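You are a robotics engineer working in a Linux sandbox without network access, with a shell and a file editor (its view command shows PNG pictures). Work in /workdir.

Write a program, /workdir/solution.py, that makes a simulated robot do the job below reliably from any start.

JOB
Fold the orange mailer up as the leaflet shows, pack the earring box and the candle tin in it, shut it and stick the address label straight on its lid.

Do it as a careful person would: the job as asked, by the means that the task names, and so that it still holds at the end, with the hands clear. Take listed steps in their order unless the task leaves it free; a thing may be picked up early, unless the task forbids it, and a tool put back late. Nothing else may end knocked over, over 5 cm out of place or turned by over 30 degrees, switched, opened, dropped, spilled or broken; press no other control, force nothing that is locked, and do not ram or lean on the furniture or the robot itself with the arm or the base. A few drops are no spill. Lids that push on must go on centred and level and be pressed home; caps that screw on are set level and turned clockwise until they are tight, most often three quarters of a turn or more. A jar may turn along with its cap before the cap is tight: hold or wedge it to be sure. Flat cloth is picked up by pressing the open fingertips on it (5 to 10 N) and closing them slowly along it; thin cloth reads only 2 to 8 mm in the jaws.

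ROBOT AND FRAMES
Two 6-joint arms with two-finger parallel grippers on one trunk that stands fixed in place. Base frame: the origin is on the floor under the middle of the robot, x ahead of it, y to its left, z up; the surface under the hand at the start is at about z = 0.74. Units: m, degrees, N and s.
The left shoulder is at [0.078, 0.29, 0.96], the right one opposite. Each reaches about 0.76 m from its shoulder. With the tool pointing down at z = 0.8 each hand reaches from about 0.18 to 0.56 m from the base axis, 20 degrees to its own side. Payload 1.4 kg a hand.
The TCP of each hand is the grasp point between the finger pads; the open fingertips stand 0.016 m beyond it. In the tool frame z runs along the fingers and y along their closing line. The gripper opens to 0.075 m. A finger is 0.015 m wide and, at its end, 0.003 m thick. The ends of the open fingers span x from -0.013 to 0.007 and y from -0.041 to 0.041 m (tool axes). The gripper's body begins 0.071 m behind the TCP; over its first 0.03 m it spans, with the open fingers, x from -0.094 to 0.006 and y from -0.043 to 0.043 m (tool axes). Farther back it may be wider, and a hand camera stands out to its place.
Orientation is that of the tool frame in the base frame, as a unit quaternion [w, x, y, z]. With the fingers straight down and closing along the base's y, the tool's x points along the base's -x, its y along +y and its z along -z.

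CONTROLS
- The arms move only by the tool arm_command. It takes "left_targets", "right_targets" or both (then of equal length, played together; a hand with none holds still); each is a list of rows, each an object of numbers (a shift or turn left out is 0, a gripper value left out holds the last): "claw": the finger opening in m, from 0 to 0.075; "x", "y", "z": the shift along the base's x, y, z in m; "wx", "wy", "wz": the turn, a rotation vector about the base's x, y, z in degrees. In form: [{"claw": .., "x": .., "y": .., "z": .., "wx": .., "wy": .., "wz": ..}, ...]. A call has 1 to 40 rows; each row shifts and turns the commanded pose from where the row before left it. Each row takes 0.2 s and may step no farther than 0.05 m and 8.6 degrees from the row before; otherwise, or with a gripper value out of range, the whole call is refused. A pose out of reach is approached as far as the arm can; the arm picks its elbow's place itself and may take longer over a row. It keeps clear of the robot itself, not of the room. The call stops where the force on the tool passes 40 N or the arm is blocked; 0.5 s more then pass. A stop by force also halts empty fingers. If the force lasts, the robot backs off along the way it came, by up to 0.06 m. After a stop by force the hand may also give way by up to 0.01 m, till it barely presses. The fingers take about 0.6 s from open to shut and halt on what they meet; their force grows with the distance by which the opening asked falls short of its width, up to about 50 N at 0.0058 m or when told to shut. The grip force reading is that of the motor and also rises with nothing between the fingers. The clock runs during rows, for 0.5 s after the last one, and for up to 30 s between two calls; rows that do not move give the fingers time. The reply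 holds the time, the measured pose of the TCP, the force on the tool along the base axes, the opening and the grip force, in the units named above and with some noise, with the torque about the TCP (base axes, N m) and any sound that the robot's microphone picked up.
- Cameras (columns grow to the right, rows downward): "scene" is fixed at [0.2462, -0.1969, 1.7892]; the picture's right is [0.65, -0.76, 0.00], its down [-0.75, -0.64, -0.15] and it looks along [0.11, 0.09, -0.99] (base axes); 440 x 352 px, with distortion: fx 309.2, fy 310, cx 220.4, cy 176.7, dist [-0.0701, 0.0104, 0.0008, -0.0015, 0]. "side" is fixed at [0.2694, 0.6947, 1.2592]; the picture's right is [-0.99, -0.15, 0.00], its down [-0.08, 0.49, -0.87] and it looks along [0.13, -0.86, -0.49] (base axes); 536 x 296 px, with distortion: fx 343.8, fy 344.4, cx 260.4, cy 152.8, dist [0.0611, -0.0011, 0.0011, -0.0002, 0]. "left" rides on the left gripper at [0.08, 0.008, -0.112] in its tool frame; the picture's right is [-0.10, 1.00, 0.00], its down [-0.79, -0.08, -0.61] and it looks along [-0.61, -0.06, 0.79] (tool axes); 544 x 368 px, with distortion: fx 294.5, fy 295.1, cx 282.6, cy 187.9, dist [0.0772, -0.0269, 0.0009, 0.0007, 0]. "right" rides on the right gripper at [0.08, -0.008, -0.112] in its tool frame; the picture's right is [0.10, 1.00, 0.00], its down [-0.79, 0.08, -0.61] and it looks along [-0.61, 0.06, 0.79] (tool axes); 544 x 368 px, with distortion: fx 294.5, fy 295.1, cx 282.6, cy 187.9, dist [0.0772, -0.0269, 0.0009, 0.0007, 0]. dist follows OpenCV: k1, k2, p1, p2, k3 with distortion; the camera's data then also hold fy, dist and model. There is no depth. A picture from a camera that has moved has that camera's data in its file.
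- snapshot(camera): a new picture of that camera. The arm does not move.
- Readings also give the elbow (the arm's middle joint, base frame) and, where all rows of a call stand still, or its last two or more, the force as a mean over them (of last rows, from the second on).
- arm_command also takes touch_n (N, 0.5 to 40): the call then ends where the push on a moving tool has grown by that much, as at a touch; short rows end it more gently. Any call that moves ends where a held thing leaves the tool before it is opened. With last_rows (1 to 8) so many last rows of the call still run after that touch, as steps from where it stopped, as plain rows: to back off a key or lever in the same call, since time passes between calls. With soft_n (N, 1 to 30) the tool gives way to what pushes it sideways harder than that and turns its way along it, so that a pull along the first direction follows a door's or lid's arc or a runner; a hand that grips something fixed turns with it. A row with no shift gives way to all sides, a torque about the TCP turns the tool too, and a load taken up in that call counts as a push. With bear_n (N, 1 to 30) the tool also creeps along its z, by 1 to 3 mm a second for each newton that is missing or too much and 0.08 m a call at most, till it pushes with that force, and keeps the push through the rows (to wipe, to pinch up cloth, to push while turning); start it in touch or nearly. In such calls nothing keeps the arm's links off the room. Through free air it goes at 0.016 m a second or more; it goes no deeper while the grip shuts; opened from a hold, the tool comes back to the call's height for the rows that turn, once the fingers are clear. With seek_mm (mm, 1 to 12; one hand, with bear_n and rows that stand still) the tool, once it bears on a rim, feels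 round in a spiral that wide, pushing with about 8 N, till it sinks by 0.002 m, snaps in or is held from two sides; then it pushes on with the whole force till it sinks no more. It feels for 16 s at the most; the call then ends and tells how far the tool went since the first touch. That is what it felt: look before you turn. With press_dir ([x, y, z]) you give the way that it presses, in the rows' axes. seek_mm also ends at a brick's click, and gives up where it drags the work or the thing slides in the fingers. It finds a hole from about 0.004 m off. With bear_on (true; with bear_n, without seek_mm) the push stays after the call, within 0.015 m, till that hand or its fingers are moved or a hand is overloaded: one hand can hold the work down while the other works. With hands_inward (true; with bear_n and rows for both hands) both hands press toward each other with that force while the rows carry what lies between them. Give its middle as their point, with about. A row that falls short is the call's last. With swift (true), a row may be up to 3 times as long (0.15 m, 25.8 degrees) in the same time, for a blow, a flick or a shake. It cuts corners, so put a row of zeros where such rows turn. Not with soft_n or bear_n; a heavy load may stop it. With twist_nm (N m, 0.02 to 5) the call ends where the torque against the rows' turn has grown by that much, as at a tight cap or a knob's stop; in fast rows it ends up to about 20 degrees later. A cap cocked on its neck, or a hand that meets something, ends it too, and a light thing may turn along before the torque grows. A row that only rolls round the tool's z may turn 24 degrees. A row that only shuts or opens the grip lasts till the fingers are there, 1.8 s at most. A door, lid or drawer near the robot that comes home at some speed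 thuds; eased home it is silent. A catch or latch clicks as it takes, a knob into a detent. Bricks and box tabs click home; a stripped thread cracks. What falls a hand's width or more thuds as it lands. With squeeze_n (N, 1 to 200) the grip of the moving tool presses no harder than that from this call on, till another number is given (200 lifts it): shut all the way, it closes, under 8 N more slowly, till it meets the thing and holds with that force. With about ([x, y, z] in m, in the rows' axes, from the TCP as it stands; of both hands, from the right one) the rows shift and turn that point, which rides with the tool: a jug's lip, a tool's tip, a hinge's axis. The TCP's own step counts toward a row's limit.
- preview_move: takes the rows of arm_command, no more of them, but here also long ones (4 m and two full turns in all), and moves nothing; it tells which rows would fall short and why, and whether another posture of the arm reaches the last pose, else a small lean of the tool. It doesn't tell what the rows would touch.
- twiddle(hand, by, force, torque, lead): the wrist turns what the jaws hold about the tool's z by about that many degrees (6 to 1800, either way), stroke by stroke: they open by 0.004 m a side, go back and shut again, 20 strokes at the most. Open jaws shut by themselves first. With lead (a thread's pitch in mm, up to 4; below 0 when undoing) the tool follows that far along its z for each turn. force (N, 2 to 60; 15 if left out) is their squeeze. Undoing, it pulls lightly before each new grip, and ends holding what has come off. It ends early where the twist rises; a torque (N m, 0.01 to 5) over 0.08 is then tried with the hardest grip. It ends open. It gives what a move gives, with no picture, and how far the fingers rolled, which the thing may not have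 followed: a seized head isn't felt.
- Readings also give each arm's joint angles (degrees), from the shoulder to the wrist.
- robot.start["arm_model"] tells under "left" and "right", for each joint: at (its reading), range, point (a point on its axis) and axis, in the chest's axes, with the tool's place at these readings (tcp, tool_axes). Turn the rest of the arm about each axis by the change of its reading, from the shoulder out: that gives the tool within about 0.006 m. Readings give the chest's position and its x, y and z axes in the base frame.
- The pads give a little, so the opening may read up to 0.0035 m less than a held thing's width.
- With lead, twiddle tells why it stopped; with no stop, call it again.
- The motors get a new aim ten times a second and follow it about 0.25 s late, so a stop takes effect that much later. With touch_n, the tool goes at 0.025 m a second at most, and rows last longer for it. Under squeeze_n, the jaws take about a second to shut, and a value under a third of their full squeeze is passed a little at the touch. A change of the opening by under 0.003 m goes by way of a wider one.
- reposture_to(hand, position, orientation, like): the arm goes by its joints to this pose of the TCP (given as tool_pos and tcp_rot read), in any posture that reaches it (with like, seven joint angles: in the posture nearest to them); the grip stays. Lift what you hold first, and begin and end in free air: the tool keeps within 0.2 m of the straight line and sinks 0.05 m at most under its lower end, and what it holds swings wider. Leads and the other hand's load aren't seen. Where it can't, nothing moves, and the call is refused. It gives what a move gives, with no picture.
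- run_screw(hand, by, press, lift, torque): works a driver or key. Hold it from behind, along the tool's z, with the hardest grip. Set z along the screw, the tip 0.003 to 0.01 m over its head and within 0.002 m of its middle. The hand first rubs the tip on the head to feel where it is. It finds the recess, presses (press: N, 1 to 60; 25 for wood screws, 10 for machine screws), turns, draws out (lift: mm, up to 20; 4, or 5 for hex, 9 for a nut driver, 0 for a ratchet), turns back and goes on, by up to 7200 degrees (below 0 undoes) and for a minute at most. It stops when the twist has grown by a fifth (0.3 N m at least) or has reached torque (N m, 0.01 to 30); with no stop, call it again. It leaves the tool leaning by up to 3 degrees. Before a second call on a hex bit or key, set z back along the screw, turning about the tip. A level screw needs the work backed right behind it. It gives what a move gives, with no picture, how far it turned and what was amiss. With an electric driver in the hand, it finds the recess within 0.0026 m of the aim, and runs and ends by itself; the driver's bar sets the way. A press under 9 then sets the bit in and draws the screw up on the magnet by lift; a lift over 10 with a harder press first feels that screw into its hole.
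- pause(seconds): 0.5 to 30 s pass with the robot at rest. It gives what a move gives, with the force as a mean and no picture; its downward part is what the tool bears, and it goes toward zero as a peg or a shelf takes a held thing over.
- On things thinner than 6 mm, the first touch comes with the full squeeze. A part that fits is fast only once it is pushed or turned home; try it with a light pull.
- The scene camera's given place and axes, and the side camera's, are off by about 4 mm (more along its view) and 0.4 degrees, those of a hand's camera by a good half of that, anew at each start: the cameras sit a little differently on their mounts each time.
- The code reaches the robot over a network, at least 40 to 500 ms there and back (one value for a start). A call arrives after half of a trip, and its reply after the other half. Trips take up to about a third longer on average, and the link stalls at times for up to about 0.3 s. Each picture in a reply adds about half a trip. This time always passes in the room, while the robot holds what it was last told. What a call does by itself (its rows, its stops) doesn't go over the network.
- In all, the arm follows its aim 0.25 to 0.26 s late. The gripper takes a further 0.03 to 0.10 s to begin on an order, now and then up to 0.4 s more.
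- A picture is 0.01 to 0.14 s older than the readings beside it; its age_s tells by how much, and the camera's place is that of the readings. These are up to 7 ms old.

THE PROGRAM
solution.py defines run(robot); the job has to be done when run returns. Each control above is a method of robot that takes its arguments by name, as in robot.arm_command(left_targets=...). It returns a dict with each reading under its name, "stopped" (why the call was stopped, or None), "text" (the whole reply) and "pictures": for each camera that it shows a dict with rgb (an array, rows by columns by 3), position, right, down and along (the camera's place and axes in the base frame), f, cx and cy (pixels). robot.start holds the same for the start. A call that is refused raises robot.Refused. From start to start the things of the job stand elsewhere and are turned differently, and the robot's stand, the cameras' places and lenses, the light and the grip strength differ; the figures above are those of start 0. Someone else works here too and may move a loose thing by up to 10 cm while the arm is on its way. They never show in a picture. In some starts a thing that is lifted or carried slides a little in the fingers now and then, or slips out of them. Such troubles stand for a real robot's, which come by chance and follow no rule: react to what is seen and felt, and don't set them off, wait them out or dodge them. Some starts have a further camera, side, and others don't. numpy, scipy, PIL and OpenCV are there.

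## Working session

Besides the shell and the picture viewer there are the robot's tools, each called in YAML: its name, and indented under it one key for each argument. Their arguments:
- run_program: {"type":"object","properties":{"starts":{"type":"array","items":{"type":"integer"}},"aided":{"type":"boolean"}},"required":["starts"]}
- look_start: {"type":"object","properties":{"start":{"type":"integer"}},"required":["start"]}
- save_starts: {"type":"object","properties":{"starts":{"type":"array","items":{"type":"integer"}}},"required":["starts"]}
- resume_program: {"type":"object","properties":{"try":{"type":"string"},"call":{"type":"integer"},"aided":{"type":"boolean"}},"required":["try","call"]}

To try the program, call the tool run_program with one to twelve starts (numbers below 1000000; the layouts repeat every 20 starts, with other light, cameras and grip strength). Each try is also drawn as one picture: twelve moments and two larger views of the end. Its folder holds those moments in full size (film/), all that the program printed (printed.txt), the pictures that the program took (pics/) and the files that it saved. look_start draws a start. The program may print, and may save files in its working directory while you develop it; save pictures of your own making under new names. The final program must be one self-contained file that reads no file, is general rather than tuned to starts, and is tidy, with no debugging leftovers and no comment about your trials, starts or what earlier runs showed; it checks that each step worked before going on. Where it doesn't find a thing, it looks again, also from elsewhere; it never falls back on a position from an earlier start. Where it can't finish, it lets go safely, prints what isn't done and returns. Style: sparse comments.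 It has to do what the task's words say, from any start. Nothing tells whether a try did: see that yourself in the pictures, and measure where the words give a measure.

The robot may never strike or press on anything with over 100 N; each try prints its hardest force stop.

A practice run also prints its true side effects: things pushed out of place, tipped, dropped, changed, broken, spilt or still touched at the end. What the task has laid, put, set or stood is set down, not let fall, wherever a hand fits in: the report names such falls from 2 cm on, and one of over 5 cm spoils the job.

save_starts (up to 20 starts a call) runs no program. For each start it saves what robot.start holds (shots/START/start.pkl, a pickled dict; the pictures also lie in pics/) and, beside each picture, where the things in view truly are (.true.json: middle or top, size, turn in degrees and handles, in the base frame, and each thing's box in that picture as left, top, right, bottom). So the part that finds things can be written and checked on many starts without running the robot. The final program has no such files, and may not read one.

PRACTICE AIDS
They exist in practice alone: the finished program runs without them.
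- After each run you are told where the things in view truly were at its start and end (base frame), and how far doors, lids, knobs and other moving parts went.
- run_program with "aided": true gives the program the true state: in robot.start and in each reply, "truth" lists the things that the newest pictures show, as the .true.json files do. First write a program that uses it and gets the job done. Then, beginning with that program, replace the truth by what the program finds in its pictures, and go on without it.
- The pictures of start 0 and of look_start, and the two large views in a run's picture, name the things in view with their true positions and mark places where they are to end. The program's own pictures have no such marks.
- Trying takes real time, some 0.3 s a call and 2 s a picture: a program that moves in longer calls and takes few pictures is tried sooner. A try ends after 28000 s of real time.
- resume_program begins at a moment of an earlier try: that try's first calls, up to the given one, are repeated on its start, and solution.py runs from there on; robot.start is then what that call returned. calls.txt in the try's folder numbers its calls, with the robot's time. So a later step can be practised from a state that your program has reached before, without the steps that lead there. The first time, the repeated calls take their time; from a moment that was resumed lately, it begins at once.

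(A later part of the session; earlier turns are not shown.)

```bash
cd /workdir; cat dev/core.py; echo ------; cat dev/card.py; echo -----; cat dev/lab3.py
```

```text
import re

import cv2
import numpy as np
from scipy.spatial.transform import Rotation

TABLE = 0.74
HANDS = ('left', 'right')
SIDE = {'left': 1, 'right': -1}


class Trouble(Exception):
    pass


# ---------------------------------------------------------------- geometry

def rx(a):
    c, s = np.cos(np.radians(a)), np.sin(np.radians(a))
    return np.array([[1, 0, 0], [0, c, -s], [0, s, c]])


def ry(a):
    c, s = np.cos(np.radians(a)), np.sin(np.radians(a))
    return np.array([[c, 0, s], [0, 1, 0], [-s, 0, c]])


def rz(a):
    c, s = np.cos(np.radians(a)), np.sin(np.radians(a))
    return np.array([[c, -s, 0], [s, c, 0], [0, 0, 1]])


def turn(v):
    return cv2.Rodrigues(np.radians(np.asarray(v, float)))[0]


def unturn(R):
    return np.degrees(Rotation.from_matrix(R).as_rotvec())


def wrap(a):
    return (a + 180) % 360 - 180


def polar(r, a):
    return r * np.array([np.cos(np.radians(a)), np.sin(np.radians(a))])


DOWN = np.diag([-1.0, 1.0, -1.0])


def tilt(az, pitch=0, roll=0):
    """Tool down, its slanted side facing az degrees left of +y; pitch tips it that way, roll to its left."""
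    return rz(90 + az) @ ry(-pitch) @ rx(roll) @ DOWN


# ---------------------------------------------------------------- arms

LIMITS = np.array([[-148, 173], [-88, 118], [2, 175], [-88, 88], [2, 178], [-118, 118]], float)
STIFFNESS = np.array([85, 85, 85, 15, 15, 12.0])
DEAD_BAND = np.array([0.27, 0.75, 0.46, 0.42, 0.42, 0.42])
UPPER, FORE, WRIST, BEND = 0.264, 0.2525, 0.0744, 13.65
FLANGE = np.array([0.044, 0, 0.1663])
TIP = np.array([-0.001, 0, 0.016])


def chain(q, sg):
    """TCP, tool axes, and a point and direction of each joint's axis."""
    o = np.array([0.06, sg * 0.3, 0.9609])
    R = rz(-sg * q[0])
    points, axes = [o], [np.array([0, 0, -sg * 1.0])]
    for step, angle in (((0.02, 0, 0), q[1]), ((0, 0, UPPER), q[2] - BEND), ((0, 0, FORE), q[3] + BEND)):
        o = o + R @ step
        points.append(o)
        axes.append(R[:, 1])
        R = R @ ry(angle)
    o = o + WRIST * R[:, 2]
    axes.append(-sg * R[:, 0])
    R = R @ rx(-sg * (q[4] - 90))
    axes.append(-sg * R[:, 2])
    R = R @ rz(-sg * q[5])
    return o + R @ FLANGE, R, np.array(points + [o, o]), np.array(axes)


def solve(p, R, sg):
    """Joint angles for a TCP pose, and the room left to the limits (mm of stretch or degrees)."""
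    w = p - R @ FLANGE - [0.06, sg * 0.3, 0.9609]
    az = np.degrees(np.arctan2(w[1], w[0]))
    M = rz(-az) @ R
    pitch = np.arctan2(M[0, 2], M[2, 2]) % (2 * np.pi)
    r = np.hypot(w[0], w[1]) - 0.02 - WRIST * np.sin(pitch)
    z = w[2] - WRIST * np.cos(pitch)
    e = np.arccos(np.clip((r * r + z * z - UPPER ** 2 - FORE ** 2) / (2 * UPPER * FORE), -1, 1))
    q2 = np.degrees(np.arctan2(r, z) - np.arctan2(FORE * np.sin(e), UPPER + FORE * np.cos(e)))
    q3 = np.degrees(e) + BEND
    q = np.array([-sg * az, q2, q3, np.degrees(pitch) - q2 - q3,
                  90 + sg * np.degrees(np.arcsin(np.clip(M[1, 2], -1, 1))),
                  -sg * np.degrees(np.arctan2(M[1, 0], M[1, 1]))])
    room = min((q - LIMITS[:, 0]).min(), (LIMITS[:, 1] - q).min(), 1000 * (UPPER + FORE - np.hypot(r, z)))
    return q, room


BLADE = np.array([(-1, 2, 13, 4), (-5, 3, 3, 7), (-3, 5, -12, 9), (-19, 5, -12, 9), (-5, 8, -33, 12), (-25, 8, -33, 12),
                  (-42, 8, -33, 12), (-6, 12, -55, 14), (-32, 12, -55, 14), (-58, 12, -55, 14), (-82, 12, -58, 13)]) / 1000
PALM = np.array([(x, y, -76, 17) for x in (-80, -56, -32, -8) for y in (-28, 0, 28)]
                + [(-44, 0, z, 33) for z in (-105, -130, -155, -180)]
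                + [(x, 0, -122, 10) for x in (0, 20, 40, 60)] + [(90, 0, -123, 25)]) / 1000
TRUNK = [(np.eye(3), np.array([0, 0, 0.87]), np.array([0.145, 0.45, 0.025])),
         (np.eye(3), np.array([0, 0, 1.2]), np.array([0.07, 0.07, 0.35]))]


def spheres(q, sg, claw):
    """Centres and radii of spheres that cover an arm from its elbow on."""
    p, R, J, axes = chain(q, sg)
    blade = BLADE + [0, claw / 2, 0, 0]
    hand = np.vstack([blade, blade * [1, -1, 1, 1], PALM])
    links = np.vstack([J[4] + np.outer([-0.015, 0.03, 0.07], sg * axes[4]), J[3] + np.outer([-0.015, 0.015], axes[3]),
                       np.linspace(J[2], J[3], 7)[:-1]])
    return np.vstack([p + hand[:, :3] @ R.T, links]), np.r_[hand[:, 3], np.full(len(links), 0.038)]


def gap(body, boxes):
    """The least distance of the spheres from the table and the boxes (stacked axes, centres, half sizes)."""
    centres, radii = body
    R, c, half = boxes
    out = np.maximum(np.abs((centres - c[:, None]) @ R) - half[:, None], 0)
    return min((np.sqrt((out * out).sum(2)) - radii).min(), (centres[:, 2] - radii).min() - TABLE)


def apart(a, b):
    return (np.linalg.norm(a[0][:, None] - b[0], axis=2) - a[1][:, None] - b[1]).min()


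def route(start, goal, room, margin):
    """Joint waypoints that keep room(q) over the margin, except close to the two ends."""
    lever = np.resize([7, 7, 5, 4, 3, 2.0], len(start)) / 1000
    far = lambda a, b: np.linalg.norm((a - b) * lever)
    ends = [(q, room(q) - 0.003) for q in (start, goal)]

    def free(a, b):
        steps = np.linspace(a, b, int(far(a, b) / 0.012) + 2)[1:]
        return all(room(q) >= min([margin] + [r + 0.15 * far(q, e) for e, r in ends]) for q in steps)

    if free(start, goal):
        return [start, goal]
    if len(start) > 6:
        return None
    rng = np.random.default_rng(0)
    trees = [[[start]], [[goal]]]
    for k in range(1500):
        spread = 15 + k / 15
        aim = np.clip(start + rng.random() * (goal - start) + spread * rng.uniform(-1, 1, 6), *(LIMITS + [5, -5]).T)
        a = min(trees[k % 2], key=lambda path: far(path[-1], aim))
        q = a[-1] + (aim - a[-1]) * min(1, 0.08 / far(aim, a[-1]))
        if solve(*chain(q, 1)[:2], 1)[1] < 4 or q[2] < BEND + 10 or not free(a[-1], q):
            continue
        trees[k % 2].append(a + [q])
        b = min(trees[1 - k % 2], key=lambda path: far(path[-1], q))
        if free(q, b[-1]):
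            path = (a + [q] + b[::-1])[::1 - 2 * (k % 2)]
            for _ in range(40):
                i, j = np.sort(rng.uniform(0, len(path) - 1, 2))
                u, v = (path[int(t)] + t % 1 * (path[int(t) + 1] - path[int(t)]) for t in (i, j))
                if int(j) > int(i) and free(u, v):
                    path = path[:int(i) + 1] + [u, v] + path[int(j) + 1:]
            return path
    return None


class Way:
    """A waypoint: a fingertip's place (finger +1 or -1, 0 for their middle) and the force it exerts."""

    def __init__(self, tip, R, claw, finger=0, force=(0, 0, 0), speed=0.15):
        self.R, self.claw, self.speed = R, claw, speed
        self.force = np.asarray(force, float)
        self.tip = np.asarray(tip, float)
        self.p = self.tip - R @ (TIP + [0, finger * claw / 2, 0])


class Arm:
    def __init__(self, name, reply):
        self.name, self.sg = name, SIDE[name]
        self.offset = np.zeros(6)
        self.bias = np.zeros(6)
        self.drag = np.zeros(6)
        self.read(reply)
        self.claw = self.opening
        self.lost = self.reset = False
        self.resync()

    def read(self, reply):
        w, x, y, z = reply[self.name + '_tcp_rot']
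        self.seen = np.array(reply[self.name + '_tool_pos']), Rotation.from_quat([x, y, z, w]).as_matrix()
        self.q = solve(*self.seen, self.sg)[0]
        self.opening = reply[self.name + '_opening']
        self.force = np.array(reply.get(self.name + '_mean force', reply[self.name + '_wrist_force']))

    def resync(self):
        self.sent = self.seen
        self.aim = self.q.copy()
        self.push = np.zeros(3)
        self.drag[:] = 0

    def pose(self):
        return chain(self.q + self.offset, self.sg)[:2]

    def tip(self, finger=0):
        p, R = self.pose()
        return p + R @ (TIP + [0, finger * self.opening / 2, 0])

    def aimed(self):
        return chain(self.aim + self.offset, self.sg)[:2]

    def give(self, q, force):
        """Joint deflections that make the fingertip exert this force."""
        p, R, points, axes = chain(q, self.sg)
        return np.degrees(np.cross(axes, p + R @ TIP - points) @ force / STIFFNESS)

    def steps(self, a, b):
        """How many rows the leg from state a to waypoint b needs."""
        p, R, force = a
        q = solve(b.p, b.R, self.sg)[0]
        sunk = np.linalg.norm(chain(q + self.give(q, b.force - force), self.sg)[0] - chain(q, self.sg)[0])
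        far = np.linalg.norm(b.p - p) + sunk
        spin = np.linalg.norm(unturn(b.R @ R.T))
        return int(np.ceil(max(far / (0.2 * b.speed), spin / min(6.0, 1.0 + 45 * b.speed), 1) - 1e-6))

    def rows(self, p, R, force, claw):
        q = solve(p, R, self.sg)[0] - self.offset
        self.drag = np.clip(self.drag + (q - self.aim) / 0.08, -1, 1)
        self.aim, self.push, self.claw, self.reset = q, force, claw, False
        p, R = chain(q + self.drag * DEAD_BAND - self.bias + self.give(q, force), self.sg)[:2]
        shift, spin = p - self.sent[0], unturn(R @ self.sent[1].T)
        scale = min(1, 0.049 / (np.linalg.norm(shift) + 1e-9), 8.5 / (np.linalg.norm(spin) + 1e-9))
        shift, spin = shift * scale, spin * scale
        self.sent = self.sent[0] + shift, turn(spin) @ self.sent[1]
        row = dict(zip(('x', 'y', 'z', 'wx', 'wy', 'wz'), map(float, np.r_[shift, spin])))
        return dict(row, claw=float(np.clip(claw, 0, 0.075)))


class Rig:
    def __init__(self, robot):
        self.robot = robot
        self.arms = {h: Arm(h, robot.start) for h in HANDS}
        self.text = ''

    def call(self, control, **arguments):
        reply = getattr(self.robot, control)(**arguments)
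        if 'left_tool_pos' in reply:
            for arm in self.arms.values():
                arm.read(reply)
        self.text += reply['text']
        return reply

    def move(self, paths, hold=0, **options):
        """Plays the hands' waypoints leg by leg together. Returns why it stopped early, or None."""
        self.text = ''
        arms = [self.arms[h] for h in paths]
        state = {a.name: (*a.aimed(), a.push) for a in arms}
        plan = {a.name: [] for a in arms}
        for leg in range(max(map(len, paths.values()))):
            ways = {a.name: paths[a.name][min(leg, len(paths[a.name]) - 1)] for a in arms}
            n = max(a.steps(state[a.name], ways[a.name]) for a in arms)
            for a in arms:
                (p, R, force), w = state[a.name], ways[a.name]
                spin = unturn(w.R @ R.T)
                for t in np.arange(1, n + 1) / n:
                    plan[a.name].append((p + t * (w.p - p), turn(t * spin) @ R, force + t * (w.force - force), w.claw))
                state[a.name] = w.p, w.R, w.force
        return self.play({h: rows + rows[-1:] * hold for h, rows in plan.items()}, **options)

    def play(self, plan, carrying=False, **options):
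        count, first = len(next(iter(plan.values()))), 0
        while first < count:
            part = {h: rows[first:first + 40] for h, rows in plan.items()}
            for a in self.arms.values():
                if a.reset and a.name not in plan and a.push.any():
                    part[a.name] = [(*a.aimed(), a.push, a.claw)] * min(40, count - first)
            reply = self.call('arm_command', **options,
                              **{h + '_targets': [self.arms[h].rows(*s) for s in rows] for h, rows in part.items()})
            stop = reply['stopped'] or ('out of reach' if 'out of reach' in reply['text'] else None)
            if not stop:
                first += 40
                continue
            for a in self.arms.values():
                if a.name in plan:
                    a.resync()
                    a.lost |= not reply['stopped']
                elif reply['stopped']:
                    a.sent, a.reset = a.seen, True
            row = re.search(r'row (\d+)', stop)
            if carrying or 'left the tool' not in stop or not row:
                return stop
            first += max(int(row.group(1)) - 1, 1)
        return None

    def anchor(self, arm):
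        """After a row out of reach the commanded pose is unknown; this sets it to the present one."""
        p, R = arm.seen
        self.call('reposture_to', hand=arm.name, position=p.tolist(),
                  orientation=np.roll(Rotation.from_matrix(R).as_quat(), 1).tolist())
        arm.resync()
        arm.sent, arm.lost = (p, R), False

    def obstacles(self):
        return TRUNK

    def travel(self, goals, margin=0.02):
        """Takes the hands through free air to these waypoints, together where they can, else in the given order."""
        arms = [self.arms[h] for h in goals]
        for a in arms:
            if a.lost:
                self.anchor(a)
        boxes = [np.array(v) for v in zip(*self.obstacles())]
        ends = []
        for a in arms:
            q, room = solve(goals[a.name].p, goals[a.name].R, a.sg)
            if room < 0:
                raise Trouble(f'the {a.name} hand cannot reach {goals[a.name].tip.round(3)}')
            ends.append(q)

        def room(q):
            body = {a.name: spheres(a.q + a.offset, a.sg, a.claw) for a in self.arms.values() if a not in arms}
            for a, joints in zip(arms, q.reshape(-1, 6)):
                body[a.name] = spheres(joints, a.sg, max(a.claw, goals[a.name].claw))
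            return min([gap(body[h], boxes) for h in goals] + [apart(*body.values()) - 0.012])

        path = route(np.concatenate([a.aim + a.offset for a in arms]), np.concatenate(ends), room, margin)
        if path is None and len(arms) > 1:
            for h in goals:
                self.travel({h: goals[h]}, margin)
            return
        if path is None:
            raise Trouble(f'no free way for the {arms[0].name} hand')
        fine = np.vstack([path[:1]] + [np.linspace(a, b, 12)[1:] for a, b in zip(path, path[1:])]).reshape(-1, len(arms), 6)
        cost = np.full(len(fine) - 1, 1e-6)
        for k, a in enumerate(arms):
            poses = [chain(q, a.sg)[:2] for q in fine[:, k]]
            cost = np.maximum(cost, [max(np.linalg.norm(p1 - p0) / 0.042, np.linalg.norm(unturn(R1 @ R0.T)) / 7.5)
                                     for (p0, R0), (p1, R1) in zip(poses, poses[1:])])
        clock = np.r_[0, np.cumsum(cost)]
        ticks = np.linspace(0, clock[-1], int(clock[-1]) + 2)[1:]
        plan = {}
        for k, a in enumerate(arms):
            joints = np.array([np.interp(ticks, clock, column) for column in fine[:, k].T]).T
            plan[a.name] = [(*chain(q, a.sg)[:2], np.zeros(3), goals[a.name].claw) for q in joints]
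        stop = self.play(plan)
        if stop:
            raise Trouble(f'a move through free air was stopped: {stop}')

    def settle(self, *hands, within=0.001):
        """Takes out what friction and sag have left, for hands in free air."""
        for _ in range(3):
            rows = {}
            for a in map(self.arms.get, hands):
                (p, R), (p0, R0) = a.aimed(), a.pose()
                if np.linalg.norm(p - p0) < within:
                    continue
                miss = a.aim - a.q
                moved = np.abs(a.drag) > 0.99
                a.bias = np.clip(a.bias - np.where(moved, miss, 0), -2, 2)
                a.drag = np.where(np.abs(miss) > 0.06, np.sign(miss), a.drag)
                rows[a.name + '_targets'] = [a.rows(p, R, a.push, a.claw)]
            if not rows:
                return
            self.call('arm_command', **rows)
------
from core import *

# ---------------------------------------------------------------- the mailer (mm; x right, y toward the lid)

CARD = 3.0


def _both(half):
    return half + [(-x, y) for x, y in half[::-1]]


def _panels():
    """name: (parent, a point of its crease, the crease's axis, outline in the flat blank)"""
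    ear = [(79.8, 55), (124.5, 55), (127, 57.5), (127, 91), (103, 105), (79.8, 107)]
    panels = {
        'base': (None, (0, 0), (0, 0), _both([(83.2, -51.5), (83.2, 51.5)])),
        'front': ('base', (0, -51.5), (-1, 0),
                  _both([(2, -98.7), (7.5, -101.5), (11, -109.5), (79.8, -109.5), (79.8, -51.5)])),
        'back': ('base', (0, 51.5), (1, 0), _both([(79.8, 51.5), (79.8, 109.3)])),
        'lid': ('back', (0, 109.3), (1, 0), _both([(72, 109.3), (72, 209)])),
        'flap': ('lid', (0, 209), (1, 0), _both([(67, 209), (67, 243), (65.5, 250), (61, 256.5), (54, 260), (48, 261)])),
    }
    for s, end in ((1, '+'), (-1, '-')):
        for name, parent, x, outline in (
                ('outer', 'base', 83.2, [(83.2, -53), (141.2, -53), (141.2, 53), (83.2, 53)]),
                ('top', 'outer' + end, 141.2, [(141.2, -48.7), (148, -48.7), (148, 48.7), (141.2, 48.7)]),
                ('inner', 'top' + end, 148, [(148, -48.5), (204.5, -46), (204.5, -11), (207, -9), (207, 9), (204.5, 11),
                                             (204.5, 46), (148, 48.5)]),
                ('front ear', 'front', 79.8, [(x, -y) for x, y in ear[::-1]]),
                ('back ear', 'back', 79.8, ear),
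                ('wing', 'lid', 72, [(72, 111), (80, 112.5), (88, 116), (97, 122.5), (105, 131), (113, 142), (121, 154),
                                     (121, 185), (72, 201.5)])):
            panels[name + end] = parent, (s * x, 0), (0, -s), [(s * x, y) for x, y in outline[::s]]
    return {n: (p, np.r_[o, CARD / 2], np.r_[a, 0.0], np.c_[np.array(v), np.full(len(v), CARD / 2)])
            for n, (p, o, a, v) in panels.items()}


PANELS = _panels()


def fold(angles, R=np.eye(3), t=np.zeros(3)):
    """Each panel's rotation and shift from the flat blank, for these crease angles and this pose of the base."""
    frames = {'base': (R, t)}
    for name, (parent, origin, axis, _) in PANELS.items():
        if parent:
            Rp, tp = frames[parent]
            Rc = Rp @ turn(axis * angles.get(name, 0.0))
            frames[name] = Rc, tp + (Rp - Rc) @ origin
    return frames


def panel_boxes(frames):
    """Bounding boxes (axes, centre, half size) of the panels, in metres."""
    boxes = []
    for name, (R, t) in frames.items():
        low, high = PANELS[name][3].min(0), PANELS[name][3].max(0)
        boxes.append((R, (R @ (low + high) / 2 + t) / 1000, (high - low + [0, 0, CARD]) / 2000))
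    return boxes
-----
from core import *
import pickle,glob
np.set_printoptions(suppress=True,linewidth=200)
OFF17={'left':np.array([0.66,-1.55,2.4,-2.63,0.72,1.49]),'right':np.array([-0.94,0.66,0.12,0.72,-0.99,-2.21])}
N=None
TRUE={'front wall':'front','back wall':'back','lid':'lid','tuck flap':'flap',**{a+' '+b:c+d for a,d in(('right','+'),('left','-')) for b,c in(('front ear','front ear'),('back ear','back ear'),('outer wall','outer'),('wall top','top'),('inner wall','inner'),('lid wing','wing'))}}
class Lab(Rig):
    """fingertip places in mm in the mailer's frame"""
    def __init__(s,robot,run=None,n=0):
        Rig.__init__(s,robot); s.n=n; s.log=[]; s.states={}; s.last={}; s.truth={}
        if run:
            s.states={k:v for k,v in pickle.load(open(glob.glob('/workdir/runs/%s_*/states.pkl'%run)[0],'rb')).items() if k<=n}
            s.__dict__.update(pickle.loads(s.states[n]))
            for a in s.arms.values(): a.lost=getattr(a,'lost',False); a.reset=getattr(a,'reset',False)
    def dry(s): return type(s.robot).__name__=='Mock'
    def keep(s): s.states[s.n]=pickle.dumps({k:v for k,v in s.__dict__.items() if k not in('robot','log','states','n')})
    def call(s,control,**a):
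        if control!='arm_command': s.keep()
        r=Rig.call(s,control,**a); s.n+=1
        if 'truth' in r: s.truth={t['name']:t for t in r['truth']}
        s.known={**s.truth,**getattr(s,'known',{})} if s.dry() else {**getattr(s,'known',{}),**s.truth}
        s.log.append((control,r,{h:a.q.copy() for h,a in s.arms.items()},{h:a.opening for h,a in s.arms.items()}))
        notes=[l for l in r['text'].split('\n') if not l.startswith(('t:','left_','right_','chest','truth','stops so far','stopped')) and 'joints allow' not in l and l.strip()]
        if control!='snapshot' and (r['stopped'] or notes): print('  !',s.n,r['stopped'],notes)
        return r
    def move(s,*a,**k): s.keep(); return Rig.move(s,*a,**k)
    def save(s): s.keep(); pickle.dump(s.log,open('log.pkl','wb')); pickle.dump(s.states,open('states.pkl','wb'))
    def setup(s,cx,cy,yaw,off=None):
        s.o=np.array([cx,cy,TABLE]); s.M=rz(yaw)
        if off:
            for h in HANDS: s.arms[h].offset=off[h]
    def way(s,h,w):
        """w=(xyz, R, claw, finger, force, speed); R, claw, finger, speed are sticky"""
        w=list(w)+[None]*6; l=s.last.get(h,[None,None,40,0,None,150])
        for k in (0,1,2,3,5):
            if w[k] is None: w[k]=l[k]
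        s.last[h]=w[:6]
        W=Way(s.o+s.M@(np.array(w[0],float)/1000),s.M@w[1],w[2]/1000,w[3],s.M@np.array((0,0,0) if w[4] is None else w[4],float),w[5]/1000)
        q,room=solve(W.p,W.R,SIDE[h])
        if room<2: print('  REACH',h,np.round(w[0]),q.round(),round(room,1))
        return W
    def mv(s,left=None,right=None,tag='',settle=False,**kw):
        paths={h:[s.way(h,w) for w in p] for h,p in (('left',left),('right',right)) if p}
        stop=s.move(paths,**kw)
        if stop and 'touch_n' not in kw: raise Trouble('stopped at call %d: %s'%(s.n,stop))
        if settle: s.settle(*(paths if settle is True else [settle]))
        for h in paths if tag and not s.dry() else ():
            a=s.arms[h]
            print(s.n,tag,h[0],'cmd',np.round(s.last[h][0]).astype(int),'at',(s.M.T@(a.tip(s.last[h][3])-s.o)*1000).round(1),'F',(s.M.T@a.force).round().astype(int),'op',round(a.opening*1000,1),s.state() if h==list(paths)[-1] else '')
    def angles(s): return {v:s.known['orange mailer '+k]['now'] for k,v in TRUE.items() if 'orange mailer '+k in s.known}
    def obstacles(s):
        I=np.eye(3); B=TRUNK+[(I,np.array([0.433,-0.323,0.778]),np.array([0.075,0.06,0.04])),(I,np.array([0.8,0,0.9]),np.array([0.12,0.4,0.2]))]
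        B+=[(I,np.array(s.known[n]['centre']),np.array([0.033,0.033,0.009])) for n in ('earring box','candle tin') if n in s.known]
        return B+panel_boxes(fold({**s.angles(),**getattr(s,'assume',{})},s.M,s.o*1000))
    def go(s,tag='',margin=0.02,**goals):
        s.keep(); s.travel({h:s.way(h,w) for h,w in goals.items()},margin)
    def ang(s,n): return s.known.get('orange mailer '+n,{}).get('now',np.nan)
    def state(s):
        T=s.truth; ab=lambda n:''.join(w[0] if w not in ('lid','wing') else w[:2] for w in n.split()[2:])
        m=T.get('orange mailer'); pos=''
        if m: pos='%s y%+.0f t%s'%((s.M.T@(np.array(m['centre'])-s.o)*1000).round().astype(int),wrap(m['yaw']-np.degrees(np.arctan2(s.M[1,0],s.M[0,0]))),m['tilt'])
        return '| '+pos+' '+' '.join('%s=%.0f'%(ab(n),t['now']) for n,t in sorted(T.items()) if 'now' in t and n.startswith('orange') and abs(t['now'])>0.9)
    def see(s,*cams):
        T={}
        for c in cams or ('side',): s.call('snapshot',camera=c); T.update(s.truth)
        s.truth=T
        if not s.dry(): print('  ',s.n,'SEE',s.state())
        return T
    def track(s,*cams):
        if s.dry(): return s.see(*cams)
        m=(s.see(*cams) if cams else s.truth)['orange mailer']; s.setup(*m['centre'][:2],m['yaw'])
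    def pause(s,t): s.call('pause',seconds=t)
from card import *
def on(panel,ang,pose,pt,R):
    Rp,tp=fold(ang,*pose)[panel]; return Rp@np.array(pt,float)+tp,Rp@R
def tipped(a):
    R=rx(-a); o=np.array([0,51.5,1.5]); return R,o-R@o
FLAT=(np.eye(3),np.zeros(3))
def backframe(L):
    m=L.truth['orange mailer back wall']['centre']; yaw=L.truth['orange mailer']['yaw']
    c=np.array(m[:2])-(rz(yaw)@[0,0.0804,0])[:2]; L.setup(*c,yaw)
def lean(az,lx,ly): return turn((-ly,lx,0))@tilt(az)
MIR=np.diag([-1.,1,1])
def mir(path,s):
    """mirror a right-side path to the left (s=-1)"""
    if s>0: return path
    out=[]
    for w in path:
        w=list(w)+[None]*(6-len(w))
        if w[0] is not None: w[0]=MIR@np.array(w[0],float)
        if w[1] is not None: w[1]=MIR@w[1]@np.diag([1.,-1,1])
        if w[3] is not None: w[3]=-w[3]
        if w[4] is not None: w[4]=MIR@np.array(w[4],float)
        out.append(w)
    return out
def both(L,s,work=None,other=None,**k):
    w,o=('right','left') if s>0 else ('left','right')
    L.mv(**{h:mir(p,s) for h,p in ((w,work),(o,other)) if p},**k)
def goes(L,s,work=None,other=None,**k):
    w,o=('right','left') if s>0 else ('left','right')
    L.go(**{h:mir([p],s)[0] for h,p in ((o,other),(w,work)) if p},**k)
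def flap_pt(a,b1,b2,r,y=0,off=1.5):
    """point on the right inner panel's outer face, r from its crease, and the inward normal"""
    R,t=fold({'outer+':a,'top+':b1,'inner+':b2})['inner+']
    return R@[148+r,y,1.5-off]+t,R[:,2]
```

resume_program:
  try: "047_start17"
  call: 249
  aided: true

```text
start 17: the program ran to its end; ended at 608 s after 80 calls; force stops 0; side effects: order box right dust is still touched; order box left dust is still touched; picture: runs/048_start17/film.png
truly, at the start (base frame, m): orange mailer middle [0.376, -0.01, 0.741], turned -97.0 degrees; earring box middle [0.351, 0.301, 0.748], turned -130.0 degrees; orange mailer inside top [0.38, -0.011, 0.743], turned -97.0 degrees; candle tin middle [0.451, 0.268, 0.748], turned -139.0 degrees; address label middle [0.388, -0.325, 0.815], turned -88.0 degrees; orange mailer right front ear middle [0.285, -0.102, 0.741], turned to -0.0 degrees (shut 90.0, open 0.0); orange mailer front wall middle [0.296, 0.0, 0.741], turned to 0.0 degrees (shut 90.0, open 0.0); orange mailer right outer wall middle [0.362, -0.122, 0.741], turned to -0.0 degrees (shut 90.0, open 0.0); orange mailer right wall top middle [0.358, -0.154, 0.741], turned to -0.0 degrees (shut 90.0, open 0.0); orange mailer right inner wall middle [0.354, -0.185, 0.741], turned to -0.0 degrees (shut 90.0, open 0.0); orange mailer left inner wall middle [0.398, 0.165, 0.741], turned to -0.0 degrees (shut 90.0, open 0.0); orange mailer left wall top middle [0.394, 0.134, 0.741], turned to -0.0 degrees (shut 90.0, open 0.0); orange mailer left front ear middle [0.31, 0.101, 0.741], turned to -0.0 degrees (shut 90.0, open 0.0); orange mailer left outer wall middle [0.39, 0.102, 0.741], turned to -0.0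 degrees (shut 90.0, open 0.0); orange mailer right back ear middle [0.442, -0.121, 0.741], turned to 0.0 degrees (shut 90.0, open 0.0); orange mailer back wall middle [0.456, -0.02, 0.741], turned to -0.0 degrees (shut 90.0, open 0.0)
truly, at the end (base frame, m): orange mailer middle [0.242, -0.019, 0.73], turned -90.0 degrees; earring box middle [0.353, 0.376, 0.748], turned -129.0 degrees; candle tin middle [0.215, -0.039, 0.722], turned -93.0 degrees; address label middle [0.388, -0.325, 0.815], turned -88.0 degrees; orange mailer back wall middle [0.264, -0.019, 0.784], turned to 91.3 degrees (shut 90.0, open 0.0); orange mailer lid middle [0.213, -0.019, 0.845], turned to 1.6 degrees (shut 90.0, open 0.0); orange mailer left lid wing middle [0.197, 0.049, 0.831], turned to 102.6 degrees (shut 90.0, open 0.0); orange mailer right lid wing middle [0.197, -0.086, 0.831], turned to 102.6 degrees (shut 90.0, open 0.0); orange mailer left wall top middle [0.206, 0.062, 0.776], turned to 92.5 degrees (shut 90.0, open 0.0); orange mailer left outer wall middle [0.224, 0.065, 0.753], turned to 89.5 degrees (shut 90.0, open 0.0); orange mailer right wall top middle [0.206, -0.099, 0.776], turned to 90.0 degrees (shut 90.0, open 0.0); orange mailer right outer wall middle [0.224, -0.102, 0.753], turned to 89.5 degrees (shut 90.0, open 0.0); orange mailer right inner wall middle [0.224, -0.095, 0.754], turned to 89.3 degrees (shut 90.0, open 0.0); orange mailer tuck flap middle [0.156, -0.019, 0.887], turned to 37.9 degrees (shut 90.0, open 0.0); label feeder middle [0.433, -0.323, 0.777], turned -88.0 degrees; mailer leaflet middle [0.772, 0.082, 0.873], turned -73.0 degrees
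truly, parts that move: orange mailer right front ear turns from 90 (shut) to 0 (open) degrees: -0 at the start, -0 to 89.4 on the way, 89.4 at the end; orange mailer front wall turns from 90 (shut) to 0 (open) degrees: 0 at the start, 0 to 90 on the way, 89.2 at the end; orange mailer right outer wall turns from 90 (shut) to 0 (open) degrees: -0 at the start, -0 to 89.5 on the way, 89.5 at the end; orange mailer right wall top turns from 90 (shut) to 0 (open) degrees: -0 at the start, -0 to 90.8 on the way, 90 at the end; orange mailer right inner wall turns from 90 (shut) to 0 (open) degrees: -0 at the start, -0 to 89.3 on the way, 89.3 at the end; orange mailer left inner wall turns from 90 (shut) to 0 (open) degrees: -0 at the start, -0 to 86.8 on the way, 86.8 at the end; orange mailer left wall top turns from 90 (shut) to 0 (open) degrees: -0 at the start, -0 to 93.2 on the way, 92.5 at the end; orange mailer left front ear turns from 90 (shut) to 0 (open) degrees: -0 at the start, -0 to -0 on the way, -0 at the end
r l cmd [-15  60 163] at [-15.1  62.7 163.4] F [-2 -3 -1] op 26.2 | [  0 -16   1] y+6 t0 bw=88 liw=86 lliwi=103 lwt=93 li=3 rfe=89 riw=89 rliwi=103 row=90 rwt=90 tf=39
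314 in l cmd [-15  55 143] at [-13.4  61.9 161.1] F [-3  1 12] op 26.2 | [  0 -16   2] y+6 t0 bw=88 liw=86 lliwi=103 lwt=93 li=2 rfe=89 riw=89 rliwi=103 row=90 rwt=90 tf=39
316 12 l cmd [-15  39 132] at [-33.8  12.   93.6] F [1 4 0] op 26.2 | [  2 -64   1] y+19 t0 bw=91 liw=87 lliwi=103 low=90 lwt=93 li=3 rfe=89 riw=89 rliwi=103 rwt=90 tf=38
317 25 l cmd [-15  23 127] at [-30.7   5.6  98. ] F [-1  2 -1] op 26.2 | [  4 -71   2] y+20 t0 bw=91 liw=87 lliwi=103 low=90 lwt=93 li=3 rfe=89 riw=89 rliwi=103 rwt=90 tf=38
318 40 l cmd [-15   7 117] at [-27.   -4.5  98. ] F [1 1 1] op 26.2 | [ 11 -95   2] y+25 t0 bw=91 liw=87 lliwi=103 low=90 lwt=93 li=4 rfe=89 rliwi=103 row=90 rwt=90 tf=38
319 52 l cmd [-15  -4 106] at [-20.8  -9.2  94.4] F [0 4 2] op 26.1 | [  16 -112    2] y+17 t1 bw=91 liw=87 lliwi=103 low=90 lwt=93 li=9 riw=89 rliwi=103 row=90 rwt=90 tf=38
320 60 l cmd [-15 -10  98] at [-26.4 -22.7  76.4] F [0 0 1] op 26.2 | [  15 -143  -10] y-4 t38 bw=91 fw=89 liw=87 lliwi=103 low=90 lwt=93 li=2 riw=89 rliwi=103 row=90 rwt=90
321 68 l cmd [-15 -15  88] at [-26.3 -25.7  66.5] F [-1  0  2] op 26.2 | [  15 -143  -10] y-4 t38 bw=91 fw=89 liw=87 lliwi=103 low=90 lwt=93 li=2 riw=89 rliwi=103 row=90 rwt=90
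322 open l cmd [-15 -16  86] at [-26.3 -27.8  64.5] F [ 0  1 -1] op 50.0 | [  15 -143  -10] y-4 t38 bw=91 fw=89 liw=87 lliwi=103 low=90 lwt=93 li=2 riw=89 rliwi=103 row=90 rwt=90
323 80 l cmd [-15 -20  74] at [-28.8 -32.8  53.1] F [-1 -3  0] op 56.2 | [  15 -143  -10] y-4 t38 bw=91 fw=89 liw=87 lliwi=103 low=90 lwt=93 li=2 riw=89 rliwi=103 row=90 rwt=90
324 88 l cmd [-15 -21  63] at [-26.8 -29.9  44.1] F [-2 -4  1] op 56.2 | [  15 -143  -10] y-4 t38 bw=91 fw=89 liw=87 lliwi=103 low=90 lwt=93 li=2 riw=89 rliwi=103 row=90 rwt=90
325 91 l cmd [-15 -21  59] at [-32.7 -30.6  30.5] F [-1 -2  0] op 56.2 | [  15 -143  -10] y-4 t38 bw=91 fw=89 liw=87 lliwi=103 low=90 lwt=92 li=2 riw=89 rliwi=103 row=90 rwt=90
| [  15 -143  -10] y-4 t38 bw=91 fw=89 liw=87 lliwi=103 low=90 lwt=92 li=2 riw=89 rliwi=103 row=90 rwt=90
327 off l cmd [-15 -25 120] at [-15.3 -26.4 114.6] F [-1  0 -2] op 56.2 | [  15 -143  -10] y-4 t38 bw=91 liw=87 lliwi=103 low=90 lwt=92 li=2 riw=89 rliwi=103 row=90 rwt=90 tf=38
   329 SEE | [  15 -143  -10] y-4 t38 bw=91 liw=87 lliwi=103 low=90 lwt=92 li=2 rfe=89 riw=89 rliwi=103 row=90 rwt=90 tf=38
```

```bash
cd /workdir; cat runs/048_start17/printed.txt | cut -c1-230
```

```text
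   251 SEE | [0 0 1] y+0 t0 liw=86 lliwi=-1 low=90 lwt=93 rbe=89 rfe=89 riw=88 rliwi=-1 row=90 rwt=91
255 pinch l cmd [-42  65 120] at [-41.4  64.3 120.2] F [0 0 0] op 2.2 | [1 9 2] y+1 t0 bw=84 fw=90 liw=86 lliwi=-1 low=90 lwt=93 li=5 rbe=89 rliwi=-1 rwt=91
256 upright l cmd [-42  53 120] at [-41.8  55.9 122.8] F [ 0  5 -1] op 2.2 | [1 4 3] y+1 t1 bw=85 fw=90 liw=86 lliwi=-1 low=90 lwt=93 li=4 rbe=89 rliwi=-1 rwt=91
   258 SEE | [1 3 3] y+1 t1 bw=85 fw=90 lbe=89 liw=86 lliwi=-1 low=90 lwt=93 li=4 rbe=89 rliwi=-1 rwt=91
262 20 l cmd [-42  53 120] at [-40.9  58.  122.3] F [-1 -1 -1] op 2.3 
262 20 r cmd [103  66 104] at [ 94.9  57.  103.3] F [ 0  4 -1] op 2.3 | [2 5 3] y+0 t1 bw=85 lbe=89 lwt=93 li=5 rbe=89 riw=89 rliwi=31 row=90 rwt=91
263 50 l cmd [-42  53 120] at [-37.9  54.9 123. ] F [-2 -1 -1] op 2.3 
263 50 r cmd [100  47 104] at [ 92.9  42.9 105.7] F [1 3 0] op 2.3 | [4 3 3] y-1 t2 bw=85 lbe=89 lwt=93 li=5 rbe=89 riw=89 rliwi=58 row=90 rwt=91
264 80 l cmd [-42  53 120] at [-36.4  47.  123.1] F [-4  0  1] op 2.3 
264 80 r cmd [ 85  24 107] at [ 90.7  31.3 109.2] F [ 3  3 -2] op 2.3 | [ 5 -7  4] y-2 t2 bw=85 lbe=89 lwt=93 li=4 rbe=89 riw=89 rliwi=67 row=90 rwt=91
265 110 l cmd [-42  53 120] at [-37.1  48.2 121.2] F [-2 -1  0] op 2.2 
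265 110 r cmd [ 62  23 107] at [ 61.3  24.7 107.8] F [ 2 -2  2] op 2.3 | [ 5 -5  2] y+0 t1 bw=85 lbe=89 lwt=93 li=4 rbe=89 riw=89 rliwi=134 row=90 rwt=91
266 140 l cmd [-42  53 120] at [-37.3  48.2 120.9] F [-2  3  0] op 2.2 
266 140 r cmd [ 44  34 107] at [ 44.4  37.5 109.9] F [ 4 -3  0] op 2.3 | [ 5 -4  2] y+0 t1 bw=85 lbe=89 lwt=93 li=4 rbe=89 riw=89 rliwi=168 row=90 rwt=91
267 160 l cmd [-42  53 120] at [-40.4  53.1 120. ] F [-1  5  2] op 2.2 
267 160 r cmd [ 36  45 107] at [ 38.8  47.1 108.7] F [ 3 -4  3] op 2.3 | [2 1 2] y+2 t0 bw=85 lbe=89 lwt=93 li=5 rbe=89 riw=89 rliwi=172 row=90 rwt=91
| [2 1 2] y+2 t0 bw=85 lbe=89 lwt=93 li=5 rbe=89 riw=89 rliwi=172 row=90 rwt=91
269 rest l cmd [-42  53 120] at [-40.9  53.9 120.5] F [0 1 0] op 2.2 
269 rest r cmd [135 -25 130] at [134.2 -24.  133.7] F [-1  2 -2] op 2.3 | [2 1 2] y+1 t0 bw=85 lbe=89 liw=86 low=90 lwt=93 li=5 rliwi=103 row=90 rwt=91
   271 SEE | [2 1 2] y+1 t0 bw=85 lbe=89 liw=86 low=90 lwt=93 li=5 rfe=89 rliwi=103 row=90 rwt=91
  REACH left [-42  53 120] [ 12.  31. 116.  13.  43. 117.] 1.3
  REACH left [-42  53 120] [ 12.  31. 116.  13.  43. 117.] 1.3
274 25 l cmd [-42  53 120] at [-40.3  58.  122.3] F [ 0 -2 -2] op 2.3 
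274 25 r cmd [ 25  42 197] at [ 26.2  42.6 192.9] F [0 8 0] op 2.2 | [3 7 3] y-1 t2 bw=86 fw=90 liw=86 low=90 lwt=93 li=6 rbe=89 rliwi=103 rwt=91 tf=17
  REACH left [-42  53 120] [ 12.  31. 116.  13.  43. 117.] 1.3
  REACH left [-42  53 120] [ 12.  31. 116.  13.  43. 117.] 1.3
275 70 l cmd [-42  53 120] at [-39.8  53.3 120.2] F [-1  0 -1] op 2.3 
275 70 r cmd [ 25  17 177] at [ 26.2  31.  185.9] F [2 7 6] op 1.8 | [2 2 2] y-1 t0 bw=88 fw=90 liw=86 low=90 lwt=93 li=6 rbe=89 rliwi=103 rwt=91 tf=29
  REACH left [-42  53 120] [ 12.  31. 116.  13.  43. 117.] 1.3
  REACH left [-42  53 120] [ 12.  31. 116.  13.  43. 117.] 1.3
276 110 l cmd [-42  53 120] at [-38.3  50.3 119.5] F [-1  2 -1] op 2.0 
276 110 r cmd [ 25  13 150] at [ 25.1  33.8 172.9] F [0 3 6] op 1.9 | [3 2 2] y-1 t0 bw=88 fw=90 liw=86 low=90 lwt=93 li=5 rbe=89 rliwi=103 rwt=91 tf=45
  REACH left [-42  53 120] [ 12.  31. 116.  13.  43. 117.] 1.3
  REACH left [-42  53 120] [ 12.  31. 116.  13.  43. 117.] 1.3
277 140 l cmd [-42  53 120] at [-38.3  49.6 119.4] F [0 2 0] op 2.0 
277 140 r cmd [ 25  23 131] at [ 27.2  46.5 160.9] F [ 2 -1  8] op 1.9 | [3 1 1] y-1 t0 bw=88 liw=86 low=90 lwt=93 li=4 rbe=89 riw=89 rliwi=103 rwt=91 tf=67
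| [3 1 1] y-1 t0 bw=88 liw=86 low=90 lwt=93 li=4 rbe=89 riw=89 rliwi=103 rwt=91 tf=68
  REACH left [-42  53 120] [ 12.  31. 116.  13.  43. 117.] 1.3
  REACH left [-42  53 120] [ 12.  31. 116.  13.  43. 117.] 1.3
  REACH left [-42  53 120] [ 12.  31. 116.  13.  43. 117.] 1.3
279 rest l cmd [-42  53 120] at [-38.8  47.9 119.9] F [ 0  1 -2] op 2.0 
279 rest r cmd [120   0 200] at [121.7  -1.6 200.3] F [ 0 -1 -2] op 2.5 | [ 5 -5  2] y-1 t0 bw=89 fw=90 liw=86 low=90 lwt=93 li=2 rbe=89 rliwi=103 rwt=91 tf=39
  REACH left [-42  53 120] [ 12.  31. 116.  13.  43. 117.] 1.3
281 off l cmd [-119   53  184] at [-117.7   54.6  182.2] F [ 0  2 -2] op 30.1 | [ 5 -5  1] y-1 t0 liw=86 low=90 lwt=93 li=1 rbe=89 riw=89 rliwi=103 row=90 rwt=91 tf=39
   283 SEE | [ 5 -5  1] y-1 t0 liw=86 low=90 lwt=93 li=1 rbe=89 rfe=89 riw=89 rliwi=103 row=90 rwt=91 tf=39
289 pinch r cmd [ 42 -52  16] at [ 39.6 -48.9  15.7] F [-1  2  1] op 2.0 | [-2  5  2] y+0 t0 bw=89 fw=89 liw=86 rfe=89 riw=89 rliwi=103 row=90 rwt=91 tf=53
296 20 l cmd [-103   49  104] at [-99.6  43.1 103.9] F [ 1  6 -2] op 2.5 | [-2  5  1] y+0 t0 bw=89 fw=90 liw=86 lliwi=38 low=90 lwt=93 rfe=89 riw=89 row=90 rwt=90
297 50 l cmd [-100   32  104] at [-96.4  27.4 106.5] F [-1  6 -2] op 2.4 | [-2  5  1] y+0 t0 bw=89 fw=90 liw=86 lliwi=62 low=90 lwt=93 rfe=89 riw=89 row=90 rwt=90
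298 80 l cmd [-85  14 107] at [-76.8  10.7 114.1] F [ 0  2 -1] op 2.4 | [-2  5  1] y+0 t0 fw=90 liw=86 lliwi=95 low=90 lwt=93 rfe=89 riw=89 row=90 rwt=90 tf=53
299 110 l cmd [-62  17 107] at [-58.   18.5 114.7] F [-3 -3  2] op 2.2 | [-2  5  1] y+0 t0 fw=90 liw=86 lliwi=121 low=90 lwt=93 rfe=89 riw=89 row=90 rwt=90 tf=53
300 140 l cmd [-44  30 107] at [-41.6  35.3 115.4] F [-3 -2  0] op 2.2 | [-2  5  1] y+0 t0 fw=90 liw=86 lliwi=150 low=90 lwt=93 rfe=89 riw=89 row=90 rwt=90 tf=53
301 160 l cmd [-36  41 107] at [-36.6  49.2 115.6] F [-2 -3  0] op 2.2 | [-2  5  1] y+0 t0 bw=88 fw=90 liw=86 lliwi=172 lwt=93 rfe=89 riw=89 row=90 rwt=90 tf=53
| [-2  5  1] y+0 t0 bw=88 fw=90 liw=86 lliwi=172 lwt=93 rfe=89 riw=89 row=90 rwt=90 tf=53
303 rest l cmd [-135  -25  130] at [-134.3  -22.1  134.2] F [2 2 0] op 2.0 | [-2  5  1] y+0 t0 bw=88 fw=90 liw=86 lliwi=103 low=90 lwt=93 rfe=89 riw=89 rliwi=103 row=90 rwt=90
305 off r cmd [ 70 -58  85] at [ 73.3 -67.3  79.2] F [ 0  0 -1] op 30.2 | [0 2 1] y-1 t0 fw=89 liw=86 lliwi=103 low=90 lwt=93 li=1 rfe=89 riw=89 rliwi=103 row=90 rwt=90
   308 SEE | [0 2 1] y-1 t0 liw=86 lliwi=103 low=90 lwt=93 li=1 rfe=89 riw=89 rliwi=103 row=90 rwt=90 tf=39
313 over l cmd [-15  60 163] at [-15.1  62.7 163.4] F [-2 -3 -1] op 26.2 | [  0 -16   1] y+6 t0 bw=88 liw=86 lliwi=103 lwt=93 li=3 rfe=89 riw=89 rliwi=103 row=90 rwt=90 tf=39
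314 in l cmd [-15  55 143] at [-13.4  61.9 161.1] F [-3  1 12] op 26.2 | [  0 -16   2] y+6 t0 bw=88 liw=86 lliwi=103 lwt=93 li=2 rfe=89 riw=89 rliwi=103 row=90 rwt=90 tf=39
316 12 l cmd [-15  39 132] at [-33.8  12.   93.6] F [1 4 0] op 26.2 | [  2 -64   1] y+19 t0 bw=91 liw=87 lliwi=103 low=90 lwt=93 li=3 rfe=89 riw=89 rliwi=103 rwt=90 tf=38
317 25 l cmd [-15  23 127] at [-30.7   5.6  98. ] F [-1  2 -1] op 26.2 | [  4 -71   2] y+20 t0 bw=91 liw=87 lliwi=103 low=90 lwt=93 li=3 rfe=89 riw=89 rliwi=103 rwt=90 tf=38
318 40 l cmd [-15   7 117] at [-27.   -4.5  98. ] F [1 1 1] op 26.2 | [ 11 -95   2] y+25 t0 bw=91 liw=87 lliwi=103 low=90 lwt=93 li=4 rfe=89 rliwi=103 row=90 rwt=90 tf=38
319 52 l cmd [-15  -4 106] at [-20.8  -9.2  94.4] F [0 4 2] op 26.1 | [  16 -112    2] y+17 t1 bw=91 liw=87 lliwi=103 low=90 lwt=93 li=9 riw=89 rliwi=103 row=90 rwt=90 tf=38
320 60 l cmd [-15 -10  98] at [-26.4 -22.7  76.4] F [0 0 1] op 26.2 | [  15 -143  -10] y-4 t38 bw=91 fw=89 liw=87 lliwi=103 low=90 lwt=93 li=2 riw=89 rliwi=103 row=90 rwt=90
321 68 l cmd [-15 -15  88] at [-26.3 -25.7  66.5] F [-1  0  2] op 26.2 | [  15 -143  -10] y-4 t38 bw=91 fw=89 liw=87 lliwi=103 low=90 lwt=93 li=2 riw=89 rliwi=103 row=90 rwt=90
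322 open l cmd [-15 -16  86] at [-26.3 -27.8  64.5] F [ 0  1 -1] op 50.0 | [  15 -143  -10] y-4 t38 bw=91 fw=89 liw=87 lliwi=103 low=90 lwt=93 li=2 riw=89 rliwi=103 row=90 rwt=90
323 80 l cmd [-15 -20  74] at [-28.8 -32.8  53.1] F [-1 -3  0] op 56.2 | [  15 -143  -10] y-4 t38 bw=91 fw=89 liw=87 lliwi=103 low=90 lwt=93 li=2 riw=89 rliwi=103 row=90 rwt=90
324 88 l cmd [-15 -21  63] at [-26.8 -29.9  44.1] F [-2 -4  1] op 56.2 | [  15 -143  -10] y-4 t38 bw=91 fw=89 liw=87 lliwi=103 low=90 lwt=93 li=2 riw=89 rliwi=103 row=90 rwt=90
325 91 l cmd [-15 -21  59] at [-32.7 -30.6  30.5] F [-1 -2  0] op 56.2 | [  15 -143  -10] y-4 t38 bw=91 fw=89 liw=87 lliwi=103 low=90 lwt=92 li=2 riw=89 rliwi=103 row=90 rwt=90
| [  15 -143  -10] y-4 t38 bw=91 fw=89 liw=87 lliwi=103 low=90 lwt=92 li=2 riw=89 rliwi=103 row=90 rwt=90
327 off l cmd [-15 -25 120] at [-15.3 -26.4 114.6] F [-1  0 -2] op 56.2 | [  15 -143  -10] y-4 t38 bw=91 liw=87 lliwi=103 low=90 lwt=92 li=2 riw=89 rliwi=103 row=90 rwt=90 tf=38
   329 SEE | [  15 -143  -10] y-4 t38 bw=91 liw=87 lliwi=103 low=90 lwt=92 li=2 rfe=89 riw=89 rliwi=103 row=90 rwt=90 tf=38
```

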